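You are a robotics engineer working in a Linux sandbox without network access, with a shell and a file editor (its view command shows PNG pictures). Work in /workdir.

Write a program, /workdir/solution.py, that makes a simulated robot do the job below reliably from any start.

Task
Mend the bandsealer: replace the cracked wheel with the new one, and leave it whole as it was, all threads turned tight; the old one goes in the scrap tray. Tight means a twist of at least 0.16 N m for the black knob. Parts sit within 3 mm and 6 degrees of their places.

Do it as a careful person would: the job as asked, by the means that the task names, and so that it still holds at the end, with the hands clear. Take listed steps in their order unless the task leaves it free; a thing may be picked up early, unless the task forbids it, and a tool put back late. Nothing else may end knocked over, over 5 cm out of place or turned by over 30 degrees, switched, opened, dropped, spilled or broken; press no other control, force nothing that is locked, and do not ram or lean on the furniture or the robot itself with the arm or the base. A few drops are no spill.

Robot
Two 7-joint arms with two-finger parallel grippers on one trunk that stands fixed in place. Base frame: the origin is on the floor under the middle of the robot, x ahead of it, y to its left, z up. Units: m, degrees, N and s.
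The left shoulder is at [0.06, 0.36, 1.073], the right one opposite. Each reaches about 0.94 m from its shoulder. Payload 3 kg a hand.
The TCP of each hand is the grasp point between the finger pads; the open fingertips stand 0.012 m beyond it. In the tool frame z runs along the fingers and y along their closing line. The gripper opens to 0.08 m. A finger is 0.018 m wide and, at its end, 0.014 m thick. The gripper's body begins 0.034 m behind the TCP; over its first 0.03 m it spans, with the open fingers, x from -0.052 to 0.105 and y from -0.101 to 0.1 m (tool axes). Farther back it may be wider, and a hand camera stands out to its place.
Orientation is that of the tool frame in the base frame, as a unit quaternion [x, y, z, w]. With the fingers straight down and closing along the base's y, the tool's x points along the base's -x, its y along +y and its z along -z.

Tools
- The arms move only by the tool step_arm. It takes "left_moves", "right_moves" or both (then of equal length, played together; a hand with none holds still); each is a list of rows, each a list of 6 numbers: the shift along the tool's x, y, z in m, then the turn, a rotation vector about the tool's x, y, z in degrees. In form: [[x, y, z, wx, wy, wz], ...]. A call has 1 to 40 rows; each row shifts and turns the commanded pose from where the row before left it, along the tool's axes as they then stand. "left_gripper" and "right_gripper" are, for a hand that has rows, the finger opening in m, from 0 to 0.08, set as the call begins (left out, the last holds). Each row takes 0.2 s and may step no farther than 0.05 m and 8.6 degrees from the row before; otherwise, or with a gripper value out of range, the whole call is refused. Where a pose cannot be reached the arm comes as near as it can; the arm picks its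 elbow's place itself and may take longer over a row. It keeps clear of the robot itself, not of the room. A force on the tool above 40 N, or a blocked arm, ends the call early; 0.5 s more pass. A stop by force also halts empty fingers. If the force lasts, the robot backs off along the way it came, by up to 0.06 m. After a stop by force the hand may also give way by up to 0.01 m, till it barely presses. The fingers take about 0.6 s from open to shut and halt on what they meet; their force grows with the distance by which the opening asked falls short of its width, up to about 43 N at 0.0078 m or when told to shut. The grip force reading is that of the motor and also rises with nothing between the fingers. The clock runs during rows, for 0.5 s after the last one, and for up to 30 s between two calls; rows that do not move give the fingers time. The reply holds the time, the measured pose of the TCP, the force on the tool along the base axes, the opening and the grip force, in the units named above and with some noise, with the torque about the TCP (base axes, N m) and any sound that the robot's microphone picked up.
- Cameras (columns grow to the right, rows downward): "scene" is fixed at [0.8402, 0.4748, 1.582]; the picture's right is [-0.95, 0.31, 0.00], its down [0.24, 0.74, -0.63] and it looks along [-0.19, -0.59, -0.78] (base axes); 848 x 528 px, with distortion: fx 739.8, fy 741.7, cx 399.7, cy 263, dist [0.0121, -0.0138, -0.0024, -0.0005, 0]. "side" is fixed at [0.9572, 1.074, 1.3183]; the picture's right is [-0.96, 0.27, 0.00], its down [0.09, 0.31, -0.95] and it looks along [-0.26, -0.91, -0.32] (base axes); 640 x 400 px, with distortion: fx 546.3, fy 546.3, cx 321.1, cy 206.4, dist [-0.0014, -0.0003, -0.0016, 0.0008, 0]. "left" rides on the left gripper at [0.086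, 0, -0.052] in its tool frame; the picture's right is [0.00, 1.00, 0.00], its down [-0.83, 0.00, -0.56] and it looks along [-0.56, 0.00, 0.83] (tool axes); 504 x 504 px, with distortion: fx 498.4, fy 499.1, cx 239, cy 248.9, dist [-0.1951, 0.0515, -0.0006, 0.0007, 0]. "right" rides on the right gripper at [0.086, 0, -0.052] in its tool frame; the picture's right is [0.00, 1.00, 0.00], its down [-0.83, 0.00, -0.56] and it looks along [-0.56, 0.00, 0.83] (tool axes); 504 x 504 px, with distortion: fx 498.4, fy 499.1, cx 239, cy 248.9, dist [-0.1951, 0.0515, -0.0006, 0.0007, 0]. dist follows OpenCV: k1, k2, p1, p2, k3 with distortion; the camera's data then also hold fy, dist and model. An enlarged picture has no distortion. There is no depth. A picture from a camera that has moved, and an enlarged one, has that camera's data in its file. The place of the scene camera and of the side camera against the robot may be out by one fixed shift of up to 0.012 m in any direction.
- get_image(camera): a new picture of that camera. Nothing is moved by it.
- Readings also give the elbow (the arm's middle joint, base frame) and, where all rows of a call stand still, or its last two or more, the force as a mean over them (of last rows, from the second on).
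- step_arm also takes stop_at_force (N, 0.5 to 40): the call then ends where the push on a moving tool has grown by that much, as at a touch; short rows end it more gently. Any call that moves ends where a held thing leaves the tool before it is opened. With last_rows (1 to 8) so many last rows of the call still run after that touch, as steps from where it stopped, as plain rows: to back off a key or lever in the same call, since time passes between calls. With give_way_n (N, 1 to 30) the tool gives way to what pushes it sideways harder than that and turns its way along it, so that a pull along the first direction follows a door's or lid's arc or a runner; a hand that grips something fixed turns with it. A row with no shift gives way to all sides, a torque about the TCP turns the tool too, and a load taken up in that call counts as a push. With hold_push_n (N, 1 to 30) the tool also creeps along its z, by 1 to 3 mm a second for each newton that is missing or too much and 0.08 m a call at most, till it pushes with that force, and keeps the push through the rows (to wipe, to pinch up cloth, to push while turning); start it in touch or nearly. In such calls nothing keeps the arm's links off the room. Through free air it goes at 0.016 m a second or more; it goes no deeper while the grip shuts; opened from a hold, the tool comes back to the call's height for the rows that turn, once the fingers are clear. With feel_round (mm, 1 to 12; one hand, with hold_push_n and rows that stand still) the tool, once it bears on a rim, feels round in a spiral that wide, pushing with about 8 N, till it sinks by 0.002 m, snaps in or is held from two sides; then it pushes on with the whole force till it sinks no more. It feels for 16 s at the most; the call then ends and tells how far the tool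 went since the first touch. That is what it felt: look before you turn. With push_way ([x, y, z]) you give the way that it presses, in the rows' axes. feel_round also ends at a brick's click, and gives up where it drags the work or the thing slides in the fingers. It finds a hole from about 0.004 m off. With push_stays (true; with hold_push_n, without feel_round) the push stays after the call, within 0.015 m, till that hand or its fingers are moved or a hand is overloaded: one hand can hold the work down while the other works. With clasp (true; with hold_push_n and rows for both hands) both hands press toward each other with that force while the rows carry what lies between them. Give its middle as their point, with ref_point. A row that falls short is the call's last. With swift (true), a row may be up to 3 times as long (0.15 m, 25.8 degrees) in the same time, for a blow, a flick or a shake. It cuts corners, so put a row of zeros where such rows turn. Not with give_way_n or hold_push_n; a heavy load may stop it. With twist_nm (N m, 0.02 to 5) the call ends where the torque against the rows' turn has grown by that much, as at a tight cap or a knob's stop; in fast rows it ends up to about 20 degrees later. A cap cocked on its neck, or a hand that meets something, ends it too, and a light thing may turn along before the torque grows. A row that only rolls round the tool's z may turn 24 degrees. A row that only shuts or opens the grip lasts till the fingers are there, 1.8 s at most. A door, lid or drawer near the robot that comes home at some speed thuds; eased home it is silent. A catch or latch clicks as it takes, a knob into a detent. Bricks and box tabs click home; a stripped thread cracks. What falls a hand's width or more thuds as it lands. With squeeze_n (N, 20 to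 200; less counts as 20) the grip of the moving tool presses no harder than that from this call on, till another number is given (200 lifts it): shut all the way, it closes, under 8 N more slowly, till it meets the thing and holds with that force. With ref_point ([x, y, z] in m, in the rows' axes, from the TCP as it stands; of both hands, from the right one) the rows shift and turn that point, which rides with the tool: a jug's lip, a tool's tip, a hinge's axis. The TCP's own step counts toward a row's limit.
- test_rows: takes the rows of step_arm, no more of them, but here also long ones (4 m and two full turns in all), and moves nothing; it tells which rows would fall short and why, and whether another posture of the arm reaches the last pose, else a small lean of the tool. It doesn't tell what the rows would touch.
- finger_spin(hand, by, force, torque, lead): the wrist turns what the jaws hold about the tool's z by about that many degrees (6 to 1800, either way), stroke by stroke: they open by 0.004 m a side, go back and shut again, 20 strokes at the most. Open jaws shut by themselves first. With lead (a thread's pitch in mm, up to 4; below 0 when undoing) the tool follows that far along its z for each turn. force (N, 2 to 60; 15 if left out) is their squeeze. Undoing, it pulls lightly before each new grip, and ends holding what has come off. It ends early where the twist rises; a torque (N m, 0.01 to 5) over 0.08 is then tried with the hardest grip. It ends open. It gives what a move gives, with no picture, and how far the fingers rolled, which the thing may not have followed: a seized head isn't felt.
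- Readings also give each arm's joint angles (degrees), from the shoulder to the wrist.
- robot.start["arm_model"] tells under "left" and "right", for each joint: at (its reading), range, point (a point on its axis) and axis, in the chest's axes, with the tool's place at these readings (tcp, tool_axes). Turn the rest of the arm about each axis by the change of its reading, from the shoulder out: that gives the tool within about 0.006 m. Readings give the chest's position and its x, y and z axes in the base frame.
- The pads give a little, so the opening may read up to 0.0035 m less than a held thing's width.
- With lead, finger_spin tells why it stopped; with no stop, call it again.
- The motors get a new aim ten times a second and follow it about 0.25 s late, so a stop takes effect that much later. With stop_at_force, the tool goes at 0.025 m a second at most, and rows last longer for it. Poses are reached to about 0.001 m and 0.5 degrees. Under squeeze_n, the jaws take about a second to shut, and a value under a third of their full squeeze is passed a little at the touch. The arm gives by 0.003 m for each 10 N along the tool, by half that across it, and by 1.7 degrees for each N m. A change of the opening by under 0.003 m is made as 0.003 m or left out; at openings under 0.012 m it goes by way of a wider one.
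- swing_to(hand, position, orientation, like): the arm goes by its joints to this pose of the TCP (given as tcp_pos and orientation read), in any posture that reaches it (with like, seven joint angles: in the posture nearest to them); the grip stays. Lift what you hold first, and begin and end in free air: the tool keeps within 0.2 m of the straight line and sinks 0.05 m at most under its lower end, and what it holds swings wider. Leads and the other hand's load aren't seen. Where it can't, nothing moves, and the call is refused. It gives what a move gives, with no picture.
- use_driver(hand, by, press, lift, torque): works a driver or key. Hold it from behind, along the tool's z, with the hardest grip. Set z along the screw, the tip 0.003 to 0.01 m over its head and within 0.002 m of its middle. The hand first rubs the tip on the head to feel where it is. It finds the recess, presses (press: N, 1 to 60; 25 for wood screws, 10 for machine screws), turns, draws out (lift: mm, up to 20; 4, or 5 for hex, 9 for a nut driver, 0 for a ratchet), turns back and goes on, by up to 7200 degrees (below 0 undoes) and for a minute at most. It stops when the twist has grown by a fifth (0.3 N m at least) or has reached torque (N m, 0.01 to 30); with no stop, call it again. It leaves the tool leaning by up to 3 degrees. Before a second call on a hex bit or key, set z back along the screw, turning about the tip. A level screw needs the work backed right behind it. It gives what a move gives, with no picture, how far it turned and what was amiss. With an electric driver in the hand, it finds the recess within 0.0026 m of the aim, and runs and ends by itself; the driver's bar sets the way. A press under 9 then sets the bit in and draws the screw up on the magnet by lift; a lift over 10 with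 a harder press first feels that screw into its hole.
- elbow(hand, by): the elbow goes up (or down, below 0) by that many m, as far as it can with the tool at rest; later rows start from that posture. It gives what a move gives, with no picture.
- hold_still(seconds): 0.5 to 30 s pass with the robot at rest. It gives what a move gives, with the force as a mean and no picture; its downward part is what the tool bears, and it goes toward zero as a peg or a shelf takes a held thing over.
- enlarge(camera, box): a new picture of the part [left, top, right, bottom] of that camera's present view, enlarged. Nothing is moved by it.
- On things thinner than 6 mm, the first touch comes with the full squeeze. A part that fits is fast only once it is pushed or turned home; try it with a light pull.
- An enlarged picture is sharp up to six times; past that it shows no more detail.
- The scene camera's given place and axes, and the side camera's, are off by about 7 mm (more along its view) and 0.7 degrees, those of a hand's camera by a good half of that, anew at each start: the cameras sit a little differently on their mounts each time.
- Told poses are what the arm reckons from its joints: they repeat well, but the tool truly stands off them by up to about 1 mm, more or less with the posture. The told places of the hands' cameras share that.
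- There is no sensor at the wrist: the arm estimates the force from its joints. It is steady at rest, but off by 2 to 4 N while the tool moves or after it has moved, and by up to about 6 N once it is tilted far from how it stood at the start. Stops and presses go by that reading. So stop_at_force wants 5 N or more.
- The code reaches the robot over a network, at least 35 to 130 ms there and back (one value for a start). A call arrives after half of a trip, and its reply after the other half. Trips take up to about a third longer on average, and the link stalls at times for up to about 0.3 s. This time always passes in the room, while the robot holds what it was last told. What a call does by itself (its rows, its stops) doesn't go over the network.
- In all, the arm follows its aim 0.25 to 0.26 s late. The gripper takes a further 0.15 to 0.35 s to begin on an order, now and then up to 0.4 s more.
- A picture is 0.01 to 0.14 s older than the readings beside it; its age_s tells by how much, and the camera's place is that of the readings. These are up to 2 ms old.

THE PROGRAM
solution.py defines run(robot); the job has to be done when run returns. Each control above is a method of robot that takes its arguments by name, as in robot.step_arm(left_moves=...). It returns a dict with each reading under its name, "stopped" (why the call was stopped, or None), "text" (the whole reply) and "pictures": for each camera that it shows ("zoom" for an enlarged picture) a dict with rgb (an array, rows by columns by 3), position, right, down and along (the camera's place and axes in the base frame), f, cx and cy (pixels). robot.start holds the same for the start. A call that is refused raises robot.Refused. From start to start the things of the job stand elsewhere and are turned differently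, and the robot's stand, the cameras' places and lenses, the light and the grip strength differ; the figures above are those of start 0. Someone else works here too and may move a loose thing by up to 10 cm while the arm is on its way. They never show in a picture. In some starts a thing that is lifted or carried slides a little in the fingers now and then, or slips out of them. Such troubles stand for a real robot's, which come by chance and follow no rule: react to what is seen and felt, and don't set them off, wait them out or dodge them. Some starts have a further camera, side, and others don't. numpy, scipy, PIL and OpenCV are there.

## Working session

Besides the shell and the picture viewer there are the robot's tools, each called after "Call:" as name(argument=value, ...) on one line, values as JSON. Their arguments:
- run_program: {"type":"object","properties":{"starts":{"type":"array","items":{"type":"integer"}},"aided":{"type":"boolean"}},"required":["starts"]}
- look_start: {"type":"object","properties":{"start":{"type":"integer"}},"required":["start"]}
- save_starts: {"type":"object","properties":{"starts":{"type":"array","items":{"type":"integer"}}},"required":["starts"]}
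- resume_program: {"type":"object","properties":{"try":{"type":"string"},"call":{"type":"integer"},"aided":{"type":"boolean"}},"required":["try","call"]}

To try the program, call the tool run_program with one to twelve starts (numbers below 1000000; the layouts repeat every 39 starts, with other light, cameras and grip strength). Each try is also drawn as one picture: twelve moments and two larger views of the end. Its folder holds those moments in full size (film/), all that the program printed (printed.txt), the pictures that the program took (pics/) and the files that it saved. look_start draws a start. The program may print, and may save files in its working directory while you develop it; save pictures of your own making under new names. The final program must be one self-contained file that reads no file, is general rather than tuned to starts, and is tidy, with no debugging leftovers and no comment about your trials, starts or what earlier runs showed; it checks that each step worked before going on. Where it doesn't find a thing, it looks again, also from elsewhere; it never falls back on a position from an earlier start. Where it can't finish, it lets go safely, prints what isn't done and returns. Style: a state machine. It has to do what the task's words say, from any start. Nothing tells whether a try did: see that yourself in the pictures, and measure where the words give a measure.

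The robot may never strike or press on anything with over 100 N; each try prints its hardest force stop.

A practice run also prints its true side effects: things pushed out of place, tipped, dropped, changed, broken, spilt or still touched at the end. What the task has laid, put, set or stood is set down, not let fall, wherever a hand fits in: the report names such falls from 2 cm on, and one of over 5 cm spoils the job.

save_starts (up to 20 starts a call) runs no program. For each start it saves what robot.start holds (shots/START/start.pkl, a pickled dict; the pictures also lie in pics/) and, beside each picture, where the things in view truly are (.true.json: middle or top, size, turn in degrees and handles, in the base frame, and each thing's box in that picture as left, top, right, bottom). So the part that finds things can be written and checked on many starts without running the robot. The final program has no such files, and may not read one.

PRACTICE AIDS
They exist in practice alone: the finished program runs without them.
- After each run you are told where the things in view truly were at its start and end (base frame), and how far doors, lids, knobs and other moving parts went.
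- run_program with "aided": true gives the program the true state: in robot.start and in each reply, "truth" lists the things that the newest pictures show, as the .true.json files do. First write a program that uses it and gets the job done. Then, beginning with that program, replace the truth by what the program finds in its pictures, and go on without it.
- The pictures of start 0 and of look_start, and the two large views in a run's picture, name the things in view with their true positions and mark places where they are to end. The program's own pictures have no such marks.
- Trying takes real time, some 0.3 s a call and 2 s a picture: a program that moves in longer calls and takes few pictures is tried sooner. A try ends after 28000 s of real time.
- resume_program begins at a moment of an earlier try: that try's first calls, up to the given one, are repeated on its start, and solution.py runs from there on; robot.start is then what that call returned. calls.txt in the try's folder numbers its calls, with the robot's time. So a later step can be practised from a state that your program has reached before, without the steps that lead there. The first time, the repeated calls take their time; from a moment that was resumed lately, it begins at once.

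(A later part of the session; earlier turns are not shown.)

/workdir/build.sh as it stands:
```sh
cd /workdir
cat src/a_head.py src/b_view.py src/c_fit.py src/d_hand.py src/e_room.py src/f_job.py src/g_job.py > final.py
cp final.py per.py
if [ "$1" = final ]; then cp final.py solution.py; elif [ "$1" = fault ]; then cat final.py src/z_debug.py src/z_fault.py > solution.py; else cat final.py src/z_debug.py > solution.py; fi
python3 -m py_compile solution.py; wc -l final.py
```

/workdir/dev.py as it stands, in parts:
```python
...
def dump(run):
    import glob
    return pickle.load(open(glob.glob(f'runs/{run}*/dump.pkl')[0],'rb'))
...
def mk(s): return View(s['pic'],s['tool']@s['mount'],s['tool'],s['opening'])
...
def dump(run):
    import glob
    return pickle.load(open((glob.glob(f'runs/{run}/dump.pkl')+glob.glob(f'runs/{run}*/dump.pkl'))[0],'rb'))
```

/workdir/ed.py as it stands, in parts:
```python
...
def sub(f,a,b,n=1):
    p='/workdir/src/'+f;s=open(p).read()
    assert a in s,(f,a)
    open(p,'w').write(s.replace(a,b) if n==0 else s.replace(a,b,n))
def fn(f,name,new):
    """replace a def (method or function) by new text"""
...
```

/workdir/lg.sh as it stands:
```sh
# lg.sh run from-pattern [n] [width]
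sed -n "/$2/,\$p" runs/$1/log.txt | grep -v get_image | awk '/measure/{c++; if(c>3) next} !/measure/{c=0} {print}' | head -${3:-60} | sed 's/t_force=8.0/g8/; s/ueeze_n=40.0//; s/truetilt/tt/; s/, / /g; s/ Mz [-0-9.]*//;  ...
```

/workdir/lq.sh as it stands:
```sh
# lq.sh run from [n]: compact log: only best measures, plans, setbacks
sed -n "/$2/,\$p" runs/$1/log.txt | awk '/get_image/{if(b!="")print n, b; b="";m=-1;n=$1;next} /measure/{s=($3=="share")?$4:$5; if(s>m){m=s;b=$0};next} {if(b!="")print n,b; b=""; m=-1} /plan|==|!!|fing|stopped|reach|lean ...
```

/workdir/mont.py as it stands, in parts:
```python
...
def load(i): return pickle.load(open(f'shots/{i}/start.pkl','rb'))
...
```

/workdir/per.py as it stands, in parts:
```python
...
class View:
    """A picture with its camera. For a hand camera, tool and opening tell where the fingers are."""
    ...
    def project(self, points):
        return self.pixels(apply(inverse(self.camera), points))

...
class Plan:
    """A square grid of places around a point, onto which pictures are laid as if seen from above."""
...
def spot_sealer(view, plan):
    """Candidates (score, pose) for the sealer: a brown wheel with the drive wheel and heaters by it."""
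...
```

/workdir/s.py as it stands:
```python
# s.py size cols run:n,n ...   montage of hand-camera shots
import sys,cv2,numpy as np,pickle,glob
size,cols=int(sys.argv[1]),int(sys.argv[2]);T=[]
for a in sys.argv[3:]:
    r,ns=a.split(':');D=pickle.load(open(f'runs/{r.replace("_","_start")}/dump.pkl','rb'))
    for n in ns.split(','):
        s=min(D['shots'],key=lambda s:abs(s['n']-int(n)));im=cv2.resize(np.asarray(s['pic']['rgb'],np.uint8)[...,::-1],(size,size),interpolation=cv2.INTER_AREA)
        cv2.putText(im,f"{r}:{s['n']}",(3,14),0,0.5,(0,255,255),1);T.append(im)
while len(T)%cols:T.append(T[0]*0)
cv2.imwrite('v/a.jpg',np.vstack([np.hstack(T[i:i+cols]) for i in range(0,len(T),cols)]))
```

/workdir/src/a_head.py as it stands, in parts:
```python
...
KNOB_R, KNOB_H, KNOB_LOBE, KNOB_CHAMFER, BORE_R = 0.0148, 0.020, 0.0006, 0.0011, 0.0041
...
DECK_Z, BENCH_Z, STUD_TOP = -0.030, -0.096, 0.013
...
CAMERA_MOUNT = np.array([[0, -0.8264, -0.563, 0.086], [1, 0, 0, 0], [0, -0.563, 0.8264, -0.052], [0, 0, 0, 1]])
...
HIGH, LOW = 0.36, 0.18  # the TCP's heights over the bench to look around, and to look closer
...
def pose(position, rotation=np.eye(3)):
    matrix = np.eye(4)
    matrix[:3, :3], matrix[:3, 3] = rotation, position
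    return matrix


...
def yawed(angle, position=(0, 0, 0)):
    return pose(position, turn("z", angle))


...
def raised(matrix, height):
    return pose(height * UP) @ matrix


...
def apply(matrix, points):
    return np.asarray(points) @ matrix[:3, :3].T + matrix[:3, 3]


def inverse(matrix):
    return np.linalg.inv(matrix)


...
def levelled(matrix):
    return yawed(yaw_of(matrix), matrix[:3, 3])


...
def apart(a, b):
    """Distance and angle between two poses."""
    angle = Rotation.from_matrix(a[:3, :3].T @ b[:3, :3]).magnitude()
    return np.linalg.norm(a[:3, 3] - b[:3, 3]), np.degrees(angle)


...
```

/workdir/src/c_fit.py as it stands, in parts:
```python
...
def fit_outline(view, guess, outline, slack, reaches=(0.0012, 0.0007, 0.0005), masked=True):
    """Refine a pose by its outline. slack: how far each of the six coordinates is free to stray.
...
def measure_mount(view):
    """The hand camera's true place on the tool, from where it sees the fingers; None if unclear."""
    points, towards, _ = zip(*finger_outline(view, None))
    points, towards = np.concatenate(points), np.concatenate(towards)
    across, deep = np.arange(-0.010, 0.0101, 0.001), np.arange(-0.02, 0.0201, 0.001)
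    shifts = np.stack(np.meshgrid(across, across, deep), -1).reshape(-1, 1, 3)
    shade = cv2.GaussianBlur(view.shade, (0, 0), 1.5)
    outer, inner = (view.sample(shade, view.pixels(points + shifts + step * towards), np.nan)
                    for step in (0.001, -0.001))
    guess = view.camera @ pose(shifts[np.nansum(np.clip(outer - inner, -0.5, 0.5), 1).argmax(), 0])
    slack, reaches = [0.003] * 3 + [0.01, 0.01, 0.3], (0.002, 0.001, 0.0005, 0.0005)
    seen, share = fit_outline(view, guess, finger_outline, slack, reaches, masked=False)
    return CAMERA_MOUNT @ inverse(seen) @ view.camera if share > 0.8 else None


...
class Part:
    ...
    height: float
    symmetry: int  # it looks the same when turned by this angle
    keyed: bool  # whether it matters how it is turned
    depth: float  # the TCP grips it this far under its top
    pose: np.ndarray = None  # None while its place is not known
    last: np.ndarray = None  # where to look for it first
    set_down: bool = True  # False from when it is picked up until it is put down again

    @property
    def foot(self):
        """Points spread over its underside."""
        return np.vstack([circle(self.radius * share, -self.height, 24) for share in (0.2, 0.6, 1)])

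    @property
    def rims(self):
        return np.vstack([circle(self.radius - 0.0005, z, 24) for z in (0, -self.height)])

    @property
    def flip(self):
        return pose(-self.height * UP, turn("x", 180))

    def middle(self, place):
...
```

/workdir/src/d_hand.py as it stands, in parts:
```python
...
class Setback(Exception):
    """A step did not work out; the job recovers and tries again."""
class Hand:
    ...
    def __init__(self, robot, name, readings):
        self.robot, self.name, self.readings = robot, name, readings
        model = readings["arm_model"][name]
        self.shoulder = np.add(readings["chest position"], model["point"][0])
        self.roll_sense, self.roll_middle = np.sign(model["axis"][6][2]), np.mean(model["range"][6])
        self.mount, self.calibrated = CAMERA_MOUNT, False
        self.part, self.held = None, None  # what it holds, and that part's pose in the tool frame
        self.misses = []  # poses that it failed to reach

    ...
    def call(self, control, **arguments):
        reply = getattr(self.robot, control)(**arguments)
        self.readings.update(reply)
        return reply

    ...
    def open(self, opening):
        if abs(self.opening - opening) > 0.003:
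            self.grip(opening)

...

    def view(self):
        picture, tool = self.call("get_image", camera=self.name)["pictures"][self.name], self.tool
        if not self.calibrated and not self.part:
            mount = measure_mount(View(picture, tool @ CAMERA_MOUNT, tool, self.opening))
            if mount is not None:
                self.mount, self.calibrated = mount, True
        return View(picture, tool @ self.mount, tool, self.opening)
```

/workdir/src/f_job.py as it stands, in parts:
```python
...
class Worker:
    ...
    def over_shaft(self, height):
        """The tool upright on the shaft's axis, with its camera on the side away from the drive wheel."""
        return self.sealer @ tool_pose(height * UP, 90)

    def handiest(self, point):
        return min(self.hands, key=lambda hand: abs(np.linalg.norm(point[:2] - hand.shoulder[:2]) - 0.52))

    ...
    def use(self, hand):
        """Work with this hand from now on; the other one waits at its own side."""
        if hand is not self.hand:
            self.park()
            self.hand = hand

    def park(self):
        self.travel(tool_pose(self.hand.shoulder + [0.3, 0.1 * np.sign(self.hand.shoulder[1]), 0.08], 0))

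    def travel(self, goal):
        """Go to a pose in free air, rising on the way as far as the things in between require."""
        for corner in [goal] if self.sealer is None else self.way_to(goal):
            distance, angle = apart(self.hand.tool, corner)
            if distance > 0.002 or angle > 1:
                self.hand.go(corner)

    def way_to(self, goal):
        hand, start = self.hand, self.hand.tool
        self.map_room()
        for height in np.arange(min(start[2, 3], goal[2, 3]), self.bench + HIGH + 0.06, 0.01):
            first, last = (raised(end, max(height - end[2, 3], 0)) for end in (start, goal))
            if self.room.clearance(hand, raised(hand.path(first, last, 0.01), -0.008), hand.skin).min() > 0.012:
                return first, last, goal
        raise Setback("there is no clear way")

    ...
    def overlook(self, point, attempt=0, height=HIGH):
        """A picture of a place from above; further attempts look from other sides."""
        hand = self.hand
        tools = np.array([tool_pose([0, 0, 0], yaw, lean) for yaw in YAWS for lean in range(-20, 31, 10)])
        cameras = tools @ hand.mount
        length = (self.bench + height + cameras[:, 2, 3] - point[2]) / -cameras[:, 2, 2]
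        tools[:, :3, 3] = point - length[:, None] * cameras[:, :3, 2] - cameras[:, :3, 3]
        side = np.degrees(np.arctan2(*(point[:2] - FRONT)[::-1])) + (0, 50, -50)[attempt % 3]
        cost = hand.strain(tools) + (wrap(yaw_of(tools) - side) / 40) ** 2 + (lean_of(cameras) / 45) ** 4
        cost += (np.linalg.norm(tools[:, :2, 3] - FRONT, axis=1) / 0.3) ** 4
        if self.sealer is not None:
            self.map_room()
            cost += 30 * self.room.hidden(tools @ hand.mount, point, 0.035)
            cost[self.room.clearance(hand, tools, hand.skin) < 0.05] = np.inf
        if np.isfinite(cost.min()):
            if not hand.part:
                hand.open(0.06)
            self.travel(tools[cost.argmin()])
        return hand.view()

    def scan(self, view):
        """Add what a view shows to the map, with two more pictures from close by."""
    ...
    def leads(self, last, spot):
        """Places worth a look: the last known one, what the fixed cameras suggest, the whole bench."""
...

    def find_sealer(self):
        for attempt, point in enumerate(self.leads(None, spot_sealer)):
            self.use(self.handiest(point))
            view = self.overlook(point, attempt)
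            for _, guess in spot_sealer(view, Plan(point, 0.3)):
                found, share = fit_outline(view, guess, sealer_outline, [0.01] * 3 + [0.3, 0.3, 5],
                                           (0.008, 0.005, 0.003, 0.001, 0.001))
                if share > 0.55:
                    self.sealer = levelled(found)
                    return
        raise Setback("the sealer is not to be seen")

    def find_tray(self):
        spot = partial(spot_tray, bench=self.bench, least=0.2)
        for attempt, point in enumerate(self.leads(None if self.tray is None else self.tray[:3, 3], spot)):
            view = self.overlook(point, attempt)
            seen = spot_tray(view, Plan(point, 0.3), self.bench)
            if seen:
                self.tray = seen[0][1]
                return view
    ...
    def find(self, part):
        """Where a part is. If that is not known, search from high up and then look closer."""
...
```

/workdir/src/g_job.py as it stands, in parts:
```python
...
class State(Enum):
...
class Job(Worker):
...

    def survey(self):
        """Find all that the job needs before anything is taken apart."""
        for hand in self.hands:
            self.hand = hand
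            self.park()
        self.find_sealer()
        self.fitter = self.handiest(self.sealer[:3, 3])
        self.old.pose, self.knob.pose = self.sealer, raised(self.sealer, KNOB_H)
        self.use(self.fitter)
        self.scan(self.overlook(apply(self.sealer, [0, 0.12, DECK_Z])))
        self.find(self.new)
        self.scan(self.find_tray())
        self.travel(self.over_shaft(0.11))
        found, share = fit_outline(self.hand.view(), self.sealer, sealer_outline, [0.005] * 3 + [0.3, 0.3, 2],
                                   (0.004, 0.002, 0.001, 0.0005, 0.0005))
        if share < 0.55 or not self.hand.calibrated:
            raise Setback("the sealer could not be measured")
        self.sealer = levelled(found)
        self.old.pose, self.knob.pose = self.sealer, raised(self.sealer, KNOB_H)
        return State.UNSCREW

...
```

View /workdir/v/a.jpg

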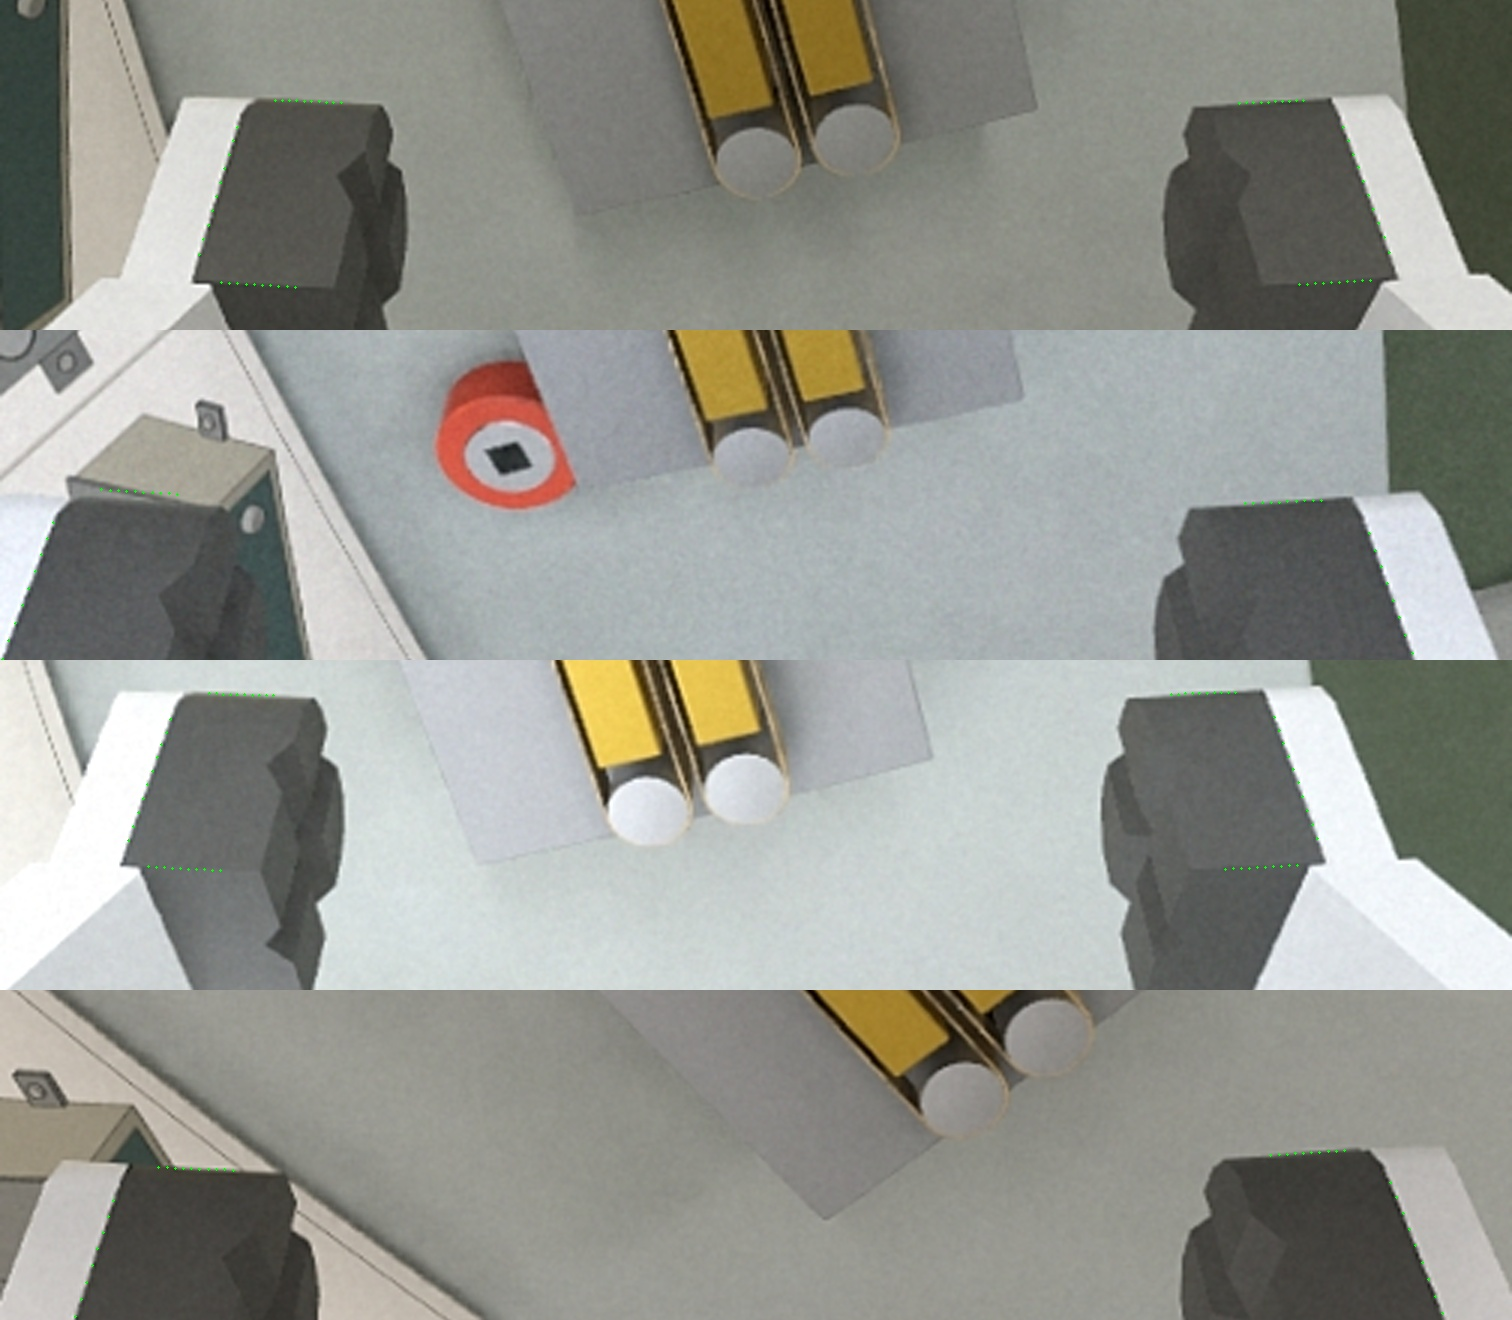

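```bash
cd /workdir && export OMP_NUM_THREADS=1 && cat > e7.py <<'EOF'
from ed import *
sub('c_fit.py','''from where it sees the fingers; None if unclear."""''','''from where it sees the fingers, and a rating of that."""''')
sub('c_fit.py','''    return CAMERA_MOUNT @ inverse(seen) @ view.camera if share > 0.8 else None''','''    return CAMERA_MOUNT @ inverse(seen) @ view.camera, share''')
sub('d_hand.py','''        self.mount, self.calibrated = CAMERA_MOUNT, False
''','''        self.mount, self.mount_rating = CAMERA_MOUNT, 0.0  # the camera's best known place on the tool
''')
sub('d_hand.py','''    @property
    def skin(self):''','''    @property
    def calibrated(self):
        return self.mount_rating > 0

    @property
    def skin(self):''')
fn('d_hand.py','view','''
    def view(self):
        """A picture of the hand's camera. Until the camera's place is sure, the picture serves to measure that, too."""
        picture, tool = self.call("get_image", camera=self.name)["pictures"][self.name], self.tool
        if self.mount_rating < 0.85 and not self.part:
            mount, rating = measure_mount(View(picture, tool @ CAMERA_MOUNT, tool, self.opening))
            if rating > max(self.mount_rating, 0.5):
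                self.mount, self.mount_rating = mount, rating
        return View(picture, tool @ self.mount, tool, self.opening)
''')
sub('f_job.py','''        for height in np.arange(min(start[2, 3], goal[2, 3]), self.bench + HIGH + 0.06, 0.01):
''','''        lowest = min(start[2, 3], goal[2, 3])
        for height in np.arange(lowest, max(lowest, self.bench + HIGH) + 0.06, 0.01):
''')
fn('f_job.py','find_sealer','''
    def find_sealer(self):
        for attempt, point in enumerate(self.leads(None, spot_sealer)):
            self.use(self.handiest(point))
            view = self.overlook(point, attempt)
            if any(self.measure_sealer(view, guess, 0.01) for _, guess in spot_sealer(view, Plan(point, 0.3))):
                return
        raise Setback("the sealer is not to be seen")

    def measure_sealer(self, view, guess, slack):
        """Tells whether a view shows the sealer near a guess, and notes its pose if so."""
        found, share = fit_outline(view, guess, sealer_outline, [slack] * 3 + [0.3, 0.3, 5],
                                   (0.008, 0.005, 0.003, 0.001, 0.0005, 0.0005))
        if share < 0.55 or not self.hand.calibrated:
            return False
        self.sealer = levelled(found)
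        self.old.pose, self.knob.pose = self.sealer, raised(self.sealer, KNOB_H)
        return True
''')
sub('f_job.py','def measure_sealer(self, view, guess, slack):','def measure_sealer(self, view, guess):')
sub('f_job.py','[slack] * 3 + [0.3, 0.3, 5]','[0.01] * 3 + [0.3, 0.3, 5]')
sub('f_job.py','self.measure_sealer(view, guess, 0.01)','self.measure_sealer(view, guess)')
fn('g_job.py','survey','''
    def survey(self):
        """Find all that the job needs before anything is taken apart."""
        for hand in self.hands:
            self.hand = hand
            self.park()
        self.find_sealer()
        self.fitter = self.handiest(self.sealer[:3, 3])
        self.use(self.fitter)
        self.scan(self.overlook(apply(self.sealer, [0, 0.12, DECK_Z])))
        self.travel(self.over_shaft(0.11))
        if not self.measure_sealer(self.hand.view(), self.sealer):
            raise Setback("the sealer could not be measured")
        self.find(self.new)
        self.scan(self.find_tray())
        return State.UNSCREW
''')
EOF
python3 e7.py && sh build.sh && cat > t35.py <<'EOF'
from dev import *
import glob
M=[]
for r in sorted(glob.glob('runs/01[789]*')+glob.glob('runs/02*')):
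    D=pickle.load(open(r+'/dump.pkl','rb'));s=D['shots'][0];v=View(s['pic'],s['tool']@D['shots'][13]['mount'],s['tool'],s['opening'])
    uv=v.project(apply(s['tool'],[[.0086,y*(v.opening/2+.0094),z] for y in (-1,1) for z in (.0065,-.004)]))
    s2=[q for q in D['shots'] if q['state']=='SURVEY'][-1];v2=mk(s2);o=''
    for e in ([0,0,-.01],[.004,.004,.008],[-.005,.003,-.006]):
        g=pose(e)@D['sealer']@yawed(1.5);F,sh=fit_outline(v2,g,sealer_outline,[.01]*3+[.3,.3,5],(0.008, 0.005, 0.003, 0.001, 0.0005, 0.0005))
        o+=' %.2f/%.1f'%(sh,1000*apart(F,D['sealer'])[0])
    M.append((min(uv[:2,0].min(),504-uv[2:,0].max()),504-uv[[0,2],1].max(),r[5:],o))
M.sort();print([(round(a),round(b)) for a,b,*_ in M[:8]], min(b for a,b,*_ in M))
print([m[2:] for m in M if any(float(x.split('/')[0])<.7 or float(x.split('/')[1])>.4 for x in m[3].split())])
EOF
python3 t35.py
```

```text
1497 final.py
[(-13, 96), (-3, 107), (-3, 107), (-3, 74), (-3, 74), (0, 90), (4, 84), (4, 98)] 71.5775489874967
[('021_start104', ' 0.18/11.8 0.16/10.5 0.17/12.0')]
```

```bash
cd /workdir && sed -i 's/hand.open(0.06)/hand.open(0.05)/' src/f_job.py && sh build.sh
```

```text
1497 final.py
```

Call:
run_program(starts=[104,143,200,201,202,203,204,205,206,207,208,209], aided=true)

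```text
start 104: the program ran to its end; ended at 629 s after 168 calls; force stops 0; side effects: none; picture: runs/022_start104/film.png
truly, at the start (base frame, m): new wheel middle [0.923, 0.259, 0.752], turned -105.0 degrees; black knob middle [0.588, 0.134, 0.846], turned -135.0 degrees; cracked wheel middle [0.588, 0.134, 0.824], turned -135.0 degrees; band scrap top [0.548, -0.071, 0.744], turned -155.0 degrees; scrap tray middle [0.548, -0.071, 0.755], turned -155.0 degrees
truly, at the end (base frame, m): new wheel middle [0.588, 0.134, 0.824], turned -135.0 degrees; black knob middle [0.588, 0.134, 0.846], turned -28.0 degrees; cracked wheel middle [0.551, -0.069, 0.756], turned 113.0 degrees; band scrap top [0.548, -0.071, 0.744], turned -155.0 degrees
The new wheel is on, the knob is tight, and the cracked wheel lies in the scrap tray.
{} END

start 143: the program ran to its end; ended at 677 s after 193 calls; force stops 0; side effects: none; picture: runs/022_start143/film.png
truly, at the start (base frame, m): new wheel middle [0.923, 0.259, 0.752], turned -105.0 degrees; black knob middle [0.588, 0.134, 0.846], turned -135.0 degrees; cracked wheel middle [0.588, 0.134, 0.824], turned -135.0 degrees; band scrap top [0.548, -0.071, 0.744], turned -155.0 degrees; scrap tray middle [0.548, -0.071, 0.755], turned -155.0 degrees; band sealer leaflet middle [0.804, -0.118, 0.873], turned -141.0 degrees
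truly, at the end (base frame, m): new wheel middle [0.588, 0.133, 0.824], turned -135.0 degrees; black knob middle [0.588, 0.134, 0.846], turned 142.0 degrees; cracked wheel middle [0.548, -0.072, 0.756], turned 115.0 degrees; band scrap top [0.548, -0.071, 0.744], turned -155.0 degrees
Could not put the new wheel on the shaft: the new wheel slipped out of the fingers.
The new wheel is on, the knob is tight, and the cracked wheel lies in the scrap tray.
{'FIT_NEW': 2} END

start 200: the program ran to its end; ended at 630 s after 167 calls; force stops 0; side effects: none; picture: runs/022_start200/film.png
truly, at the start (base frame, m): new wheel middle [0.788, 0.189, 0.752], turned 156.0 degrees; black knob middle [0.588, 0.134, 0.846], turned -135.0 degrees; cracked wheel middle [0.588, 0.134, 0.824], turned -135.0 degrees; band scrap top [0.527, -0.044, 0.744], turned -139.0 degrees; scrap tray middle [0.527, -0.044, 0.755], turned -139.0 degrees; band sealer leaflet middle [0.815, -0.087, 0.873], turned -133.0 degrees
truly, at the end (base frame, m): new wheel middle [0.587, 0.134, 0.824], turned -45.0 degrees; black knob middle [0.588, 0.134, 0.846], turned -18.0 degrees; cracked wheel middle [0.528, -0.044, 0.756], turned 132.0 degrees; band scrap top [0.527, -0.044, 0.744], turned -139.0 degrees
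The new wheel is on, the knob is tight, and the cracked wheel lies in the scrap tray.
{} END

start 201: the program ran to its end; ended at 602 s after 154 calls; force stops 0; side effects: none; picture: runs/022_start201/film.png
truly, at the start (base frame, m): new wheel middle [0.732, 0.06, 0.752], turned -65.0 degrees; black knob middle [0.588, 0.134, 0.846], turned -135.0 degrees; cracked wheel middle [0.588, 0.134, 0.824], turned -135.0 degrees; band scrap top [0.531, -0.112, 0.744], turned -128.0 degrees; scrap tray middle [0.531, -0.112, 0.755], turned -128.0 degrees; band sealer leaflet middle [0.821, -0.14, 0.873], turned -128.0 degrees
truly, at the end (base frame, m): new wheel middle [0.588, 0.133, 0.824], turned 133.0 degrees; black knob middle [0.588, 0.134, 0.846], turned -37.0 degrees; cracked wheel middle [0.532, -0.111, 0.756], turned -99.0 degrees; band scrap top [0.531, -0.112, 0.744], turned -128.0 degrees
The new wheel is on, the knob is tight, and the cracked wheel lies in the scrap tray.
{} END

start 202: the program ran to its end; ended at 765 s after 238 calls; force stops 0; side effects: none; picture: runs/022_start202/film.png
truly, at the start (base frame, m): new wheel middle [0.902, 0.192, 0.752], turned -62.0 degrees; black knob middle [0.588, 0.134, 0.846], turned -135.0 degrees; cracked wheel middle [0.588, 0.134, 0.824], turned -135.0 degrees; band scrap top [0.548, -0.109, 0.744], turned -117.0 degrees; scrap tray middle [0.548, -0.109, 0.755], turned -117.0 degrees
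truly, at the end (base frame, m): new wheel middle [0.588, 0.134, 0.824], turned -135.0 degrees; black knob middle [0.588, 0.134, 0.846], turned -18.0 degrees; cracked wheel middle [0.549, -0.108, 0.756], turned 32.0 degrees; band scrap top [0.548, -0.109, 0.744], turned -117.0 degrees
Could not pull the cracked wheel off: the cracked wheel slipped out of the fingers.
Could not put the cracked wheel in the scrap tray: the cracked wheel slipped out of the fingers.
Could not put the new wheel on the shaft: the new wheel slipped out of the fingers.
The new wheel is on, the knob is tight, and the cracked wheel lies in the scrap tray.
{'PULL_OLD': 2, 'SCRAP_OLD': 2, 'FIT_NEW': 2} END

start 203: the program ran to its end; ended at 608 s after 155 calls; force stops 0; side effects: none; picture: runs/022_start203/film.png
truly, at the start (base frame, m): new wheel middle [0.839, 0.169, 0.752], turned 145.0 degrees; black knob middle [0.588, 0.134, 0.846], turned -135.0 degrees; cracked wheel middle [0.588, 0.134, 0.824], turned -135.0 degrees; band scrap top [0.471, -0.05, 0.744], turned -116.0 degrees; scrap tray middle [0.471, -0.05, 0.755], turned -116.0 degrees; band sealer leaflet middle [0.767, -0.143, 0.873], turned -139.0 degrees
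truly, at the end (base frame, m): new wheel middle [0.588, 0.134, 0.824], turned 135.0 degrees; black knob middle [0.588, 0.134, 0.846], turned -27.0 degrees; cracked wheel middle [0.469, -0.049, 0.756], turned 153.0 degrees; band scrap top [0.471, -0.051, 0.744], turned -116.0 degrees
The new wheel is on, the knob is tight, and the cracked wheel lies in the scrap tray.
{} END

start 204: the program ran to its end; ended at 608 s after 153 calls; force stops 0; side effects: none; picture: runs/022_start204/film.png
truly, at the start (base frame, m): new wheel middle [0.801, 0.331, 0.752], turned -161.0 degrees; black knob middle [0.552, 0.24, 0.846], turned -135.0 degrees; cracked wheel middle [0.552, 0.24, 0.824], turned -135.0 degrees; band scrap top [0.489, 0.01, 0.744], turned -143.0 degrees; scrap tray middle [0.489, 0.01, 0.755], turned -143.0 degrees; band sealer leaflet middle [0.868, 0.058, 0.873], turned -143.0 degrees
truly, at the end (base frame, m): new wheel middle [0.552, 0.24, 0.824], turned -45.0 degrees; black knob middle [0.552, 0.24, 0.846], turned -54.0 degrees; cracked wheel middle [0.491, 0.008, 0.756], turned -111.0 degrees; band scrap top [0.489, 0.01, 0.744], turned -143.0 degrees
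The new wheel is on, the knob is tight, and the cracked wheel lies in the scrap tray.
{} END

start 205: the program ran to its end; ended at 456 s after 143 calls; force stops 0; side effects: none; picture: runs/022_start205/film.png
truly, at the start (base frame, m): new wheel middle [0.942, 0.27, 0.752], turned -172.0 degrees; black knob middle [0.658, 0.063, 0.846], turned -135.0 degrees; cracked wheel middle [0.658, 0.063, 0.824], turned -135.0 degrees; band scrap top [0.598, -0.185, 0.744], turned -136.0 degrees; scrap tray middle [0.598, -0.185, 0.755], turned -136.0 degrees; band sealer leaflet middle [0.954, -0.153, 0.873], turned -127.0 degrees
truly, at the end (base frame, m): new wheel middle [0.608, 0.023, 0.831], turned -126.0 degrees; black knob middle [0.628, 0.01, 0.816], turned -59.0 degrees; cracked wheel middle [0.603, -0.188, 0.756], turned 75.0 degrees; band scrap top [0.598, -0.185, 0.744], turned -136.0 degrees
Could not put the new wheel on the shaft: something is in the new wheel's way.
Could not draw back and free the hand: something is in the new wheel's way.
Could not put the new wheel on the shaft: the new wheel cannot be put down as it is held.
Could not draw back and free the hand: something is in the new wheel's way.
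Could not put the new wheel on the shaft: the new wheel cannot be put down as it is held.
Could not draw back and free the hand: something is in the new wheel's way.
Could not put the new wheel on the shaft: the new wheel cannot be put down as it is held.
Could not draw back and free the hand: something is in the new wheel's way.
Could not put the new wheel on the shaft: the new wheel cannot be put down as it is held.
Could not draw back and free the hand: something is in the new wheel's way.
Not done: put the new wheel on the shaft; start the knob on its thread; turn the knob tight; check the work.
{'FIT_NEW': 6} END

start 206: the program ran to its end; ended at 604 s after 151 calls; force stops 0; side effects: none; picture: runs/022_start206/film.png
truly, at the start (base frame, m): new wheel middle [0.885, 0.278, 0.752], turned 20.0 degrees; black knob middle [0.623, 0.169, 0.846], turned -135.0 degrees; cracked wheel middle [0.623, 0.169, 0.824], turned -135.0 degrees; band scrap top [0.53, -0.024, 0.744], turned -141.0 degrees; band sealer leaflet middle [0.87, -0.116, 0.873], turned -143.0 degrees; scrap tray middle [0.53, -0.024, 0.755], turned -141.0 degrees
truly, at the end (base frame, m): new wheel middle [0.623, 0.169, 0.824], turned -46.0 degrees; black knob middle [0.623, 0.169, 0.846], turned -98.0 degrees; cracked wheel middle [0.534, -0.023, 0.756], turned 129.0 degrees; band scrap top [0.53, -0.025, 0.744], turned -141.0 degrees
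The new wheel is on, the knob is tight, and the cracked wheel lies in the scrap tray.
{} END

start 207: the program ran to its end; ended at 599 s after 154 calls; force stops 0; side effects: none; picture: runs/022_start207/film.png
truly, at the start (base frame, m): new wheel middle [0.8, 0.19, 0.752], turned 44.0 degrees; black knob middle [0.588, 0.134, 0.846], turned -135.0 degrees; cracked wheel middle [0.588, 0.134, 0.824], turned -135.0 degrees; band scrap top [0.481, -0.067, 0.744], turned -127.0 degrees; scrap tray middle [0.481, -0.067, 0.755], turned -127.0 degrees; band sealer leaflet middle [0.796, -0.09, 0.873], turned -135.0 degrees
truly, at the end (base frame, m): new wheel middle [0.587, 0.134, 0.824], turned 135.0 degrees; black knob middle [0.588, 0.134, 0.846], turned -18.0 degrees; cracked wheel middle [0.482, -0.066, 0.756], turned 154.0 degrees; band scrap top [0.482, -0.067, 0.744], turned -127.0 degrees
The new wheel is on, the knob is tight, and the cracked wheel lies in the scrap tray.
{} END

start 208: the program ran to its end; ended at 621 s after 162 calls; force stops 0; side effects: none; picture: runs/022_start208/film.png
truly, at the start (base frame, m): new wheel middle [0.805, 0.312, 0.752], turned -116.0 degrees; black knob middle [0.588, 0.204, 0.846], turned -135.0 degrees; cracked wheel middle [0.588, 0.204, 0.824], turned -135.0 degrees; band scrap top [0.53, 0.017, 0.744], turned -134.0 degrees; band sealer leaflet middle [0.901, 0.005, 0.873], turned -127.0 degrees; scrap tray middle [0.53, 0.017, 0.755], turned -134.0 degrees
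truly, at the end (base frame, m): new wheel middle [0.587, 0.204, 0.824], turned -135.0 degrees; black knob middle [0.588, 0.204, 0.846], turned -23.0 degrees; cracked wheel middle [0.53, 0.019, 0.756], turned 145.0 degrees; band scrap top [0.53, 0.017, 0.744], turned -135.0 degrees
The new wheel is on, the knob is tight, and the cracked wheel lies in the scrap tray.
{} END

start 209: the program ran to its end; ended at 1265 s after 507 calls; force stops 0; side effects: none; picture: runs/022_start209/film.png
truly, at the start (base frame, m): new wheel middle [0.667, 0.163, 0.752], turned -74.0 degrees; black knob middle [0.658, 0.063, 0.846], turned -135.0 degrees; cracked wheel middle [0.658, 0.063, 0.824], turned -135.0 degrees; band scrap top [0.552, -0.116, 0.744], turned -105.0 degrees; scrap tray middle [0.552, -0.116, 0.755], turned -105.0 degrees
truly, at the end (base frame, m): new wheel middle [0.658, 0.063, 0.824], turned -45.0 degrees; black knob middle [0.663, -0.009, 0.816], turned -160.0 degrees; cracked wheel middle [0.552, -0.116, 0.756], turned 106.0 degrees; band scrap top [0.552, -0.116, 0.744], turned -105.0 degrees
Could not pull the cracked wheel off: the cracked wheel slipped out of the fingers.
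Could not start the knob on its thread: the knob does not stay in one place.
Could not start the knob on its thread: the knob does not stay in one place.
Could not start the knob on its thread: the knob does not stay in one place.
Could not start the knob on its thread: the knob does not stay in one place.
Could not start the knob on its thread: the knob does not stay in one place.
Not done: start the knob on its thread; turn the knob tight; check the work.
{'PULL_OLD': 2, 'START_KNOB': 6} END
```

```bash
cd /workdir && sh lg.sh 022_start205 "== fit_new" 34 260; echo; sh lq.sh 022_start209 "== start_knob" 22
```

```text
== fit_new cpu 35
   plan new wheel left yaw(sealer) -49 lean -40 off [-9.0 2.0 -3.0] gap 18 strain 4.0 [0.056 -0.004 -0.006]
88 step l 1 gripper=0.067  t 357.0 [0.5956 -0.189 0.8266] yaw -164.8 lean 5.2 F [0.3 -0.1 0.1] w 0.0674  
89 step l 3 t 359.1 [0.596 -0.1889 0.8663] yaw -164.8 lean 5.2 F [0.5 -0.4 0.1] w 0.0674  
90 step l 20 t 363.8 [0.898 0.2779 0.8669] yaw 176.0 lean 39.7 F [0.1 -2.1 0.2] w 0.0674  
91 step l 2 g8 t 364.9 [0.8998 0.277 0.8672] yaw 175.5 lean 40.3 F [0.1 -2.0 1.0] w 0.0674  
92 step l 4 t 366.3 [0.8993 0.276 0.8067] yaw 176.0 lean 40.0 F [1.2 -0.3 0.4] w 0.0674  
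   measure new wheel share 1.00 d 0.14 moved [-6.6 -2.3 -0.7 0.2 0.5 2.2] tilt 0.5 err [-1.2 0.3 -0.5] yaw -0.1 tt 0
   plan new wheel left yaw(sealer) -47 lean -40 off [-3.0 1.0 -3.0] gap 18 strain 3.9 [0.056 -0.004 -0.006]
94 step l 2 t 372.8 [0.8994 0.2716 0.8057] yaw 178.0 lean 40.0 F [0.6 -0.5 1.2] w 0.0674  
   measure new wheel share 1.00 d 0.14 moved [0.0 -0.2 -0.0 -0.1 0.5 -0.1] tilt 0.5 err [-1.1 0.0 -0.6] yaw -0.2 tt 0
96 step l 2 t 374.4 [0.915 0.272 0.7875] yaw 178.0 lean 40.0 F [0.6 -0.4 0.5] w 0.0674  
97 step l 9 g8 t 376.8 [0.9373 0.2698 0.7601] yaw 178.0 lean 39.8 F [0.8 -0.6 0.9] w 0.0674  
   measure new wheel share 0.92 d 0.09 moved [0.3 0.3 1.0 0.2 1.0 0.1] tilt 1.0 err [-1.0 0.4 0.4] yaw -0.1 tt 0
99 step l 1 gripper=0.0  t 379.3 [0.9373 0.27 0.7602] yaw 178.1 lean 39.9 F [0.8 -0.8 0.9] w 0.0512  
100 step l 4 t_force=25.0 t 380.7 [0.9374 0.2696 0.7729] yaw 178.0 lean 39.9 F [0.7 -1.1 -1.1] w 0.0512  
101 step l 6 t 383.7 [0.9378 0.2702 0.8927] yaw 178.1 lean 39.9 F [0.1 -0.2 0.2] w 0.0512  
102 step l 15 t 387.4 [0.6124 0.0239 0.8937] yaw -145.4 lean 24.6 F [0.3 -0.9 -1.8] w 0.0512  
103 step l 2 g8 t 388.4 [0.6147 0.0226 0.8931] yaw -144.4 lean 24.8 F [-0.2 -0.7 -1.3] w 0.0512  
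104 step l 2 t 389.4 [0.614 0.0226 0.8709] yaw -145.0 lean 24.9 F [0.2 -1.2 0.0] w 0.0512  
   measure new wheel share 0.78 d 0.09 moved [-0.1 -0.6 0.0 -1.9 1.2 0.7] tilt 16.0 err [-0.4 -0.9 0.4] yaw 0.7 tt 15
106 step l 2 t 391.1 [0.6139 0.0229 0.8659] yaw -145.4 lean 25.0 F [0.5 -0.2 0.3] w 0.0512  
107 step l 7 g8 t 392.9 [0.6144 0.023 0.8507] yaw -145.4 lean 25.0 F [0.2 -0.9 2.3] w 0.0512 STOP 6 (left hand): touch
!! setback something is in the new wheel's way
== recover cpu 48
108 step l 10 t_force=25.0 t 395.5 [0.6143 0.0238 0.8895] yaw -145.4 lean 25.0 F [0.7 -1.3 -0.2] w 0.0512  
   measure new wheel share 0.78 d 0.09 moved [-0.0 -0.0 -0.0 -1.6 1.2 -0.2] tilt 15.9 err [-0.0 -0.7 1.0] yaw 0.1 tt 15
110 step l 3 t 398.0 [0.6142 0.0222 0.8715] yaw -135.5 lean 24.8 F [0.0 0.5 0.8] w 0.0512  
   measure new wheel share 0.79 d 0.09 moved [-0.0 0.0 -0.1 -1.6 1.3 0.1] tilt 16.2 err [-0.3 -1.0 1.0] yaw 0.1 tt 15
112 step l 2 t 399.5 [0.6143 0.0221 0.866] yaw -135.6 lean 24.8 F [-0.5 0.5 0.6] w 0.0512  
113 step l 7 g8 t 401.2 [0.6139 0.0225 0.8503] yaw -135.0 lean 24.8 F [0.0 0.4 1.6] w 0.0512 STOP 5 (left hand): touch
!! setback something is in the new wheel's way
== fit_new cpu 50
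!! setback the new wheel cannot be put down as it is held

== start_knob cpu 48
   plan knob left yaw(sealer) 50 lean 0 off [-0.0 -0.0 -3.0] gap 18 strain 0.0 None
133  knob share 0.81 d 0.12 tilt 0.1 err [-0.3 0.5 0.9] yaw 0.4 tt 0
   plan knob left yaw(sealer) 3 lean 0 off [-0.0 -0.0 -3.0] gap 16 strain 0.0 None
135  knob share 0.43 d 0.14 tilt 0.2 err [-0.7 0.8 0.6] yaw 0.7 tt 0
138  knob share 0.68 d 0.16 tilt 33.2 err [-31.8 -49.2 -17.0] yaw 1.9 tt 0
142  knob share 0.50 d 0.39 tilt 1.1 err [0.5 -1.0 -3.0] yaw 0.5 tt 0
148  knob share 0.55 d 0.17 tilt 0.3 err [-0.7 0.2 1.6] yaw 0.6 tt 0
   plan knob left yaw(sealer) 3 lean 0 off [0.0 0.0 -3.0] gap 16 strain 0.0 None
155  knob share 0.42 d 0.14 tilt 0.3 err [-0.6 0.8 0.7] yaw 0.4 tt 0
158  knob share 0.72 d 0.17 tilt 32.6 err [-32.3 -50.1 -17.3] yaw 2.6 tt 0
162  knob share 0.52 d 0.39 tilt 1.7 err [0.9 -0.3 -2.5] yaw 0.3 tt 0
168  knob share 0.53 d 0.17 tilt 0.5 err [-0.3 0.3 1.1] yaw 0.1 tt 0
   plan knob left yaw(sealer) 3 lean 0 off [0.0 -0.0 -3.0] gap 16 strain 0.0 None
175  knob share 0.41 d 0.14 tilt 0.4 err [-0.5 0.5 0.9] yaw 0.6 tt 0
178  knob share 0.47 d 0.15 tilt 29.2 err [-25.4 -42.6 -10.3] yaw 2.6 tt 0
!! setback the knob does not stay in one place
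== recover cpu 107
== start_knob cpu 107
183  knob share 0.50 d 0.39 tilt 1.2 err [0.5 0.1 -2.5] yaw 0.5 tt 0
189  knob share 0.54 d 0.17 tilt 0.2 err [-0.5 0.3 1.3] yaw 0.2 tt 0
   plan knob left yaw(sealer) 3 lean 0 off [-0.0 0.0 -3.0] gap 16 strain 0.0 None
```

```bash
cd /workdir && python3 s.py 380 4 022_205:87,105,111 022_209:133,135,138,142,148; grep -A12 "^138 get" runs/022_start209/log.txt | cut -c1-170 | head -8
```

```text
138 get_image left
   measure knob share 0.13 d 0.10 moved [0.7, 0.1, 0.8, 0.7, -0.7, -2.0] tilt 1.0 err [0.2, 1.0, 1.4] yaw -1.4 truetilt 0
   measure knob share 0.12 d 0.10 moved [9.5, 14.7, 0.8, -1.3, -0.1, 4.5] tilt 1.3 err [-1.1, -0.7, 0.4] yaw 7.0 truetilt 0
   measure knob share 0.68 d 0.16 moved [-24.5, -38.4, -18.3, 27.4, -18.7, -5.1] tilt 33.2 err [-31.8, -49.2, -17.0] yaw 1.9 truetilt 0
139 step l 4 t 421.7 [0.6622, -0.0074, 0.8838] yaw -132.1 lean 0.2 F [-1.0, 0.4, 0.5] Mz -0.2 w 0.0444 q7 -88.0  
140 step l 1 gripper=0.05 ueeze_n=40.0 t 423.5 [0.6622, -0.0075, 0.8836] yaw -132.1 lean 0.2 F [-1.0, 0.4, 0.5] Mz -0.2 w 0.0503 q7 -88.0  
141 step l 18 t 427.8 [0.5499, 0.0123, 1.1002] yaw -9.8 lean 10.1 F [1.0, -0.7, 0.3] Mz -0.3 w 0.0503 q7 25.6  
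142 get_image left
```

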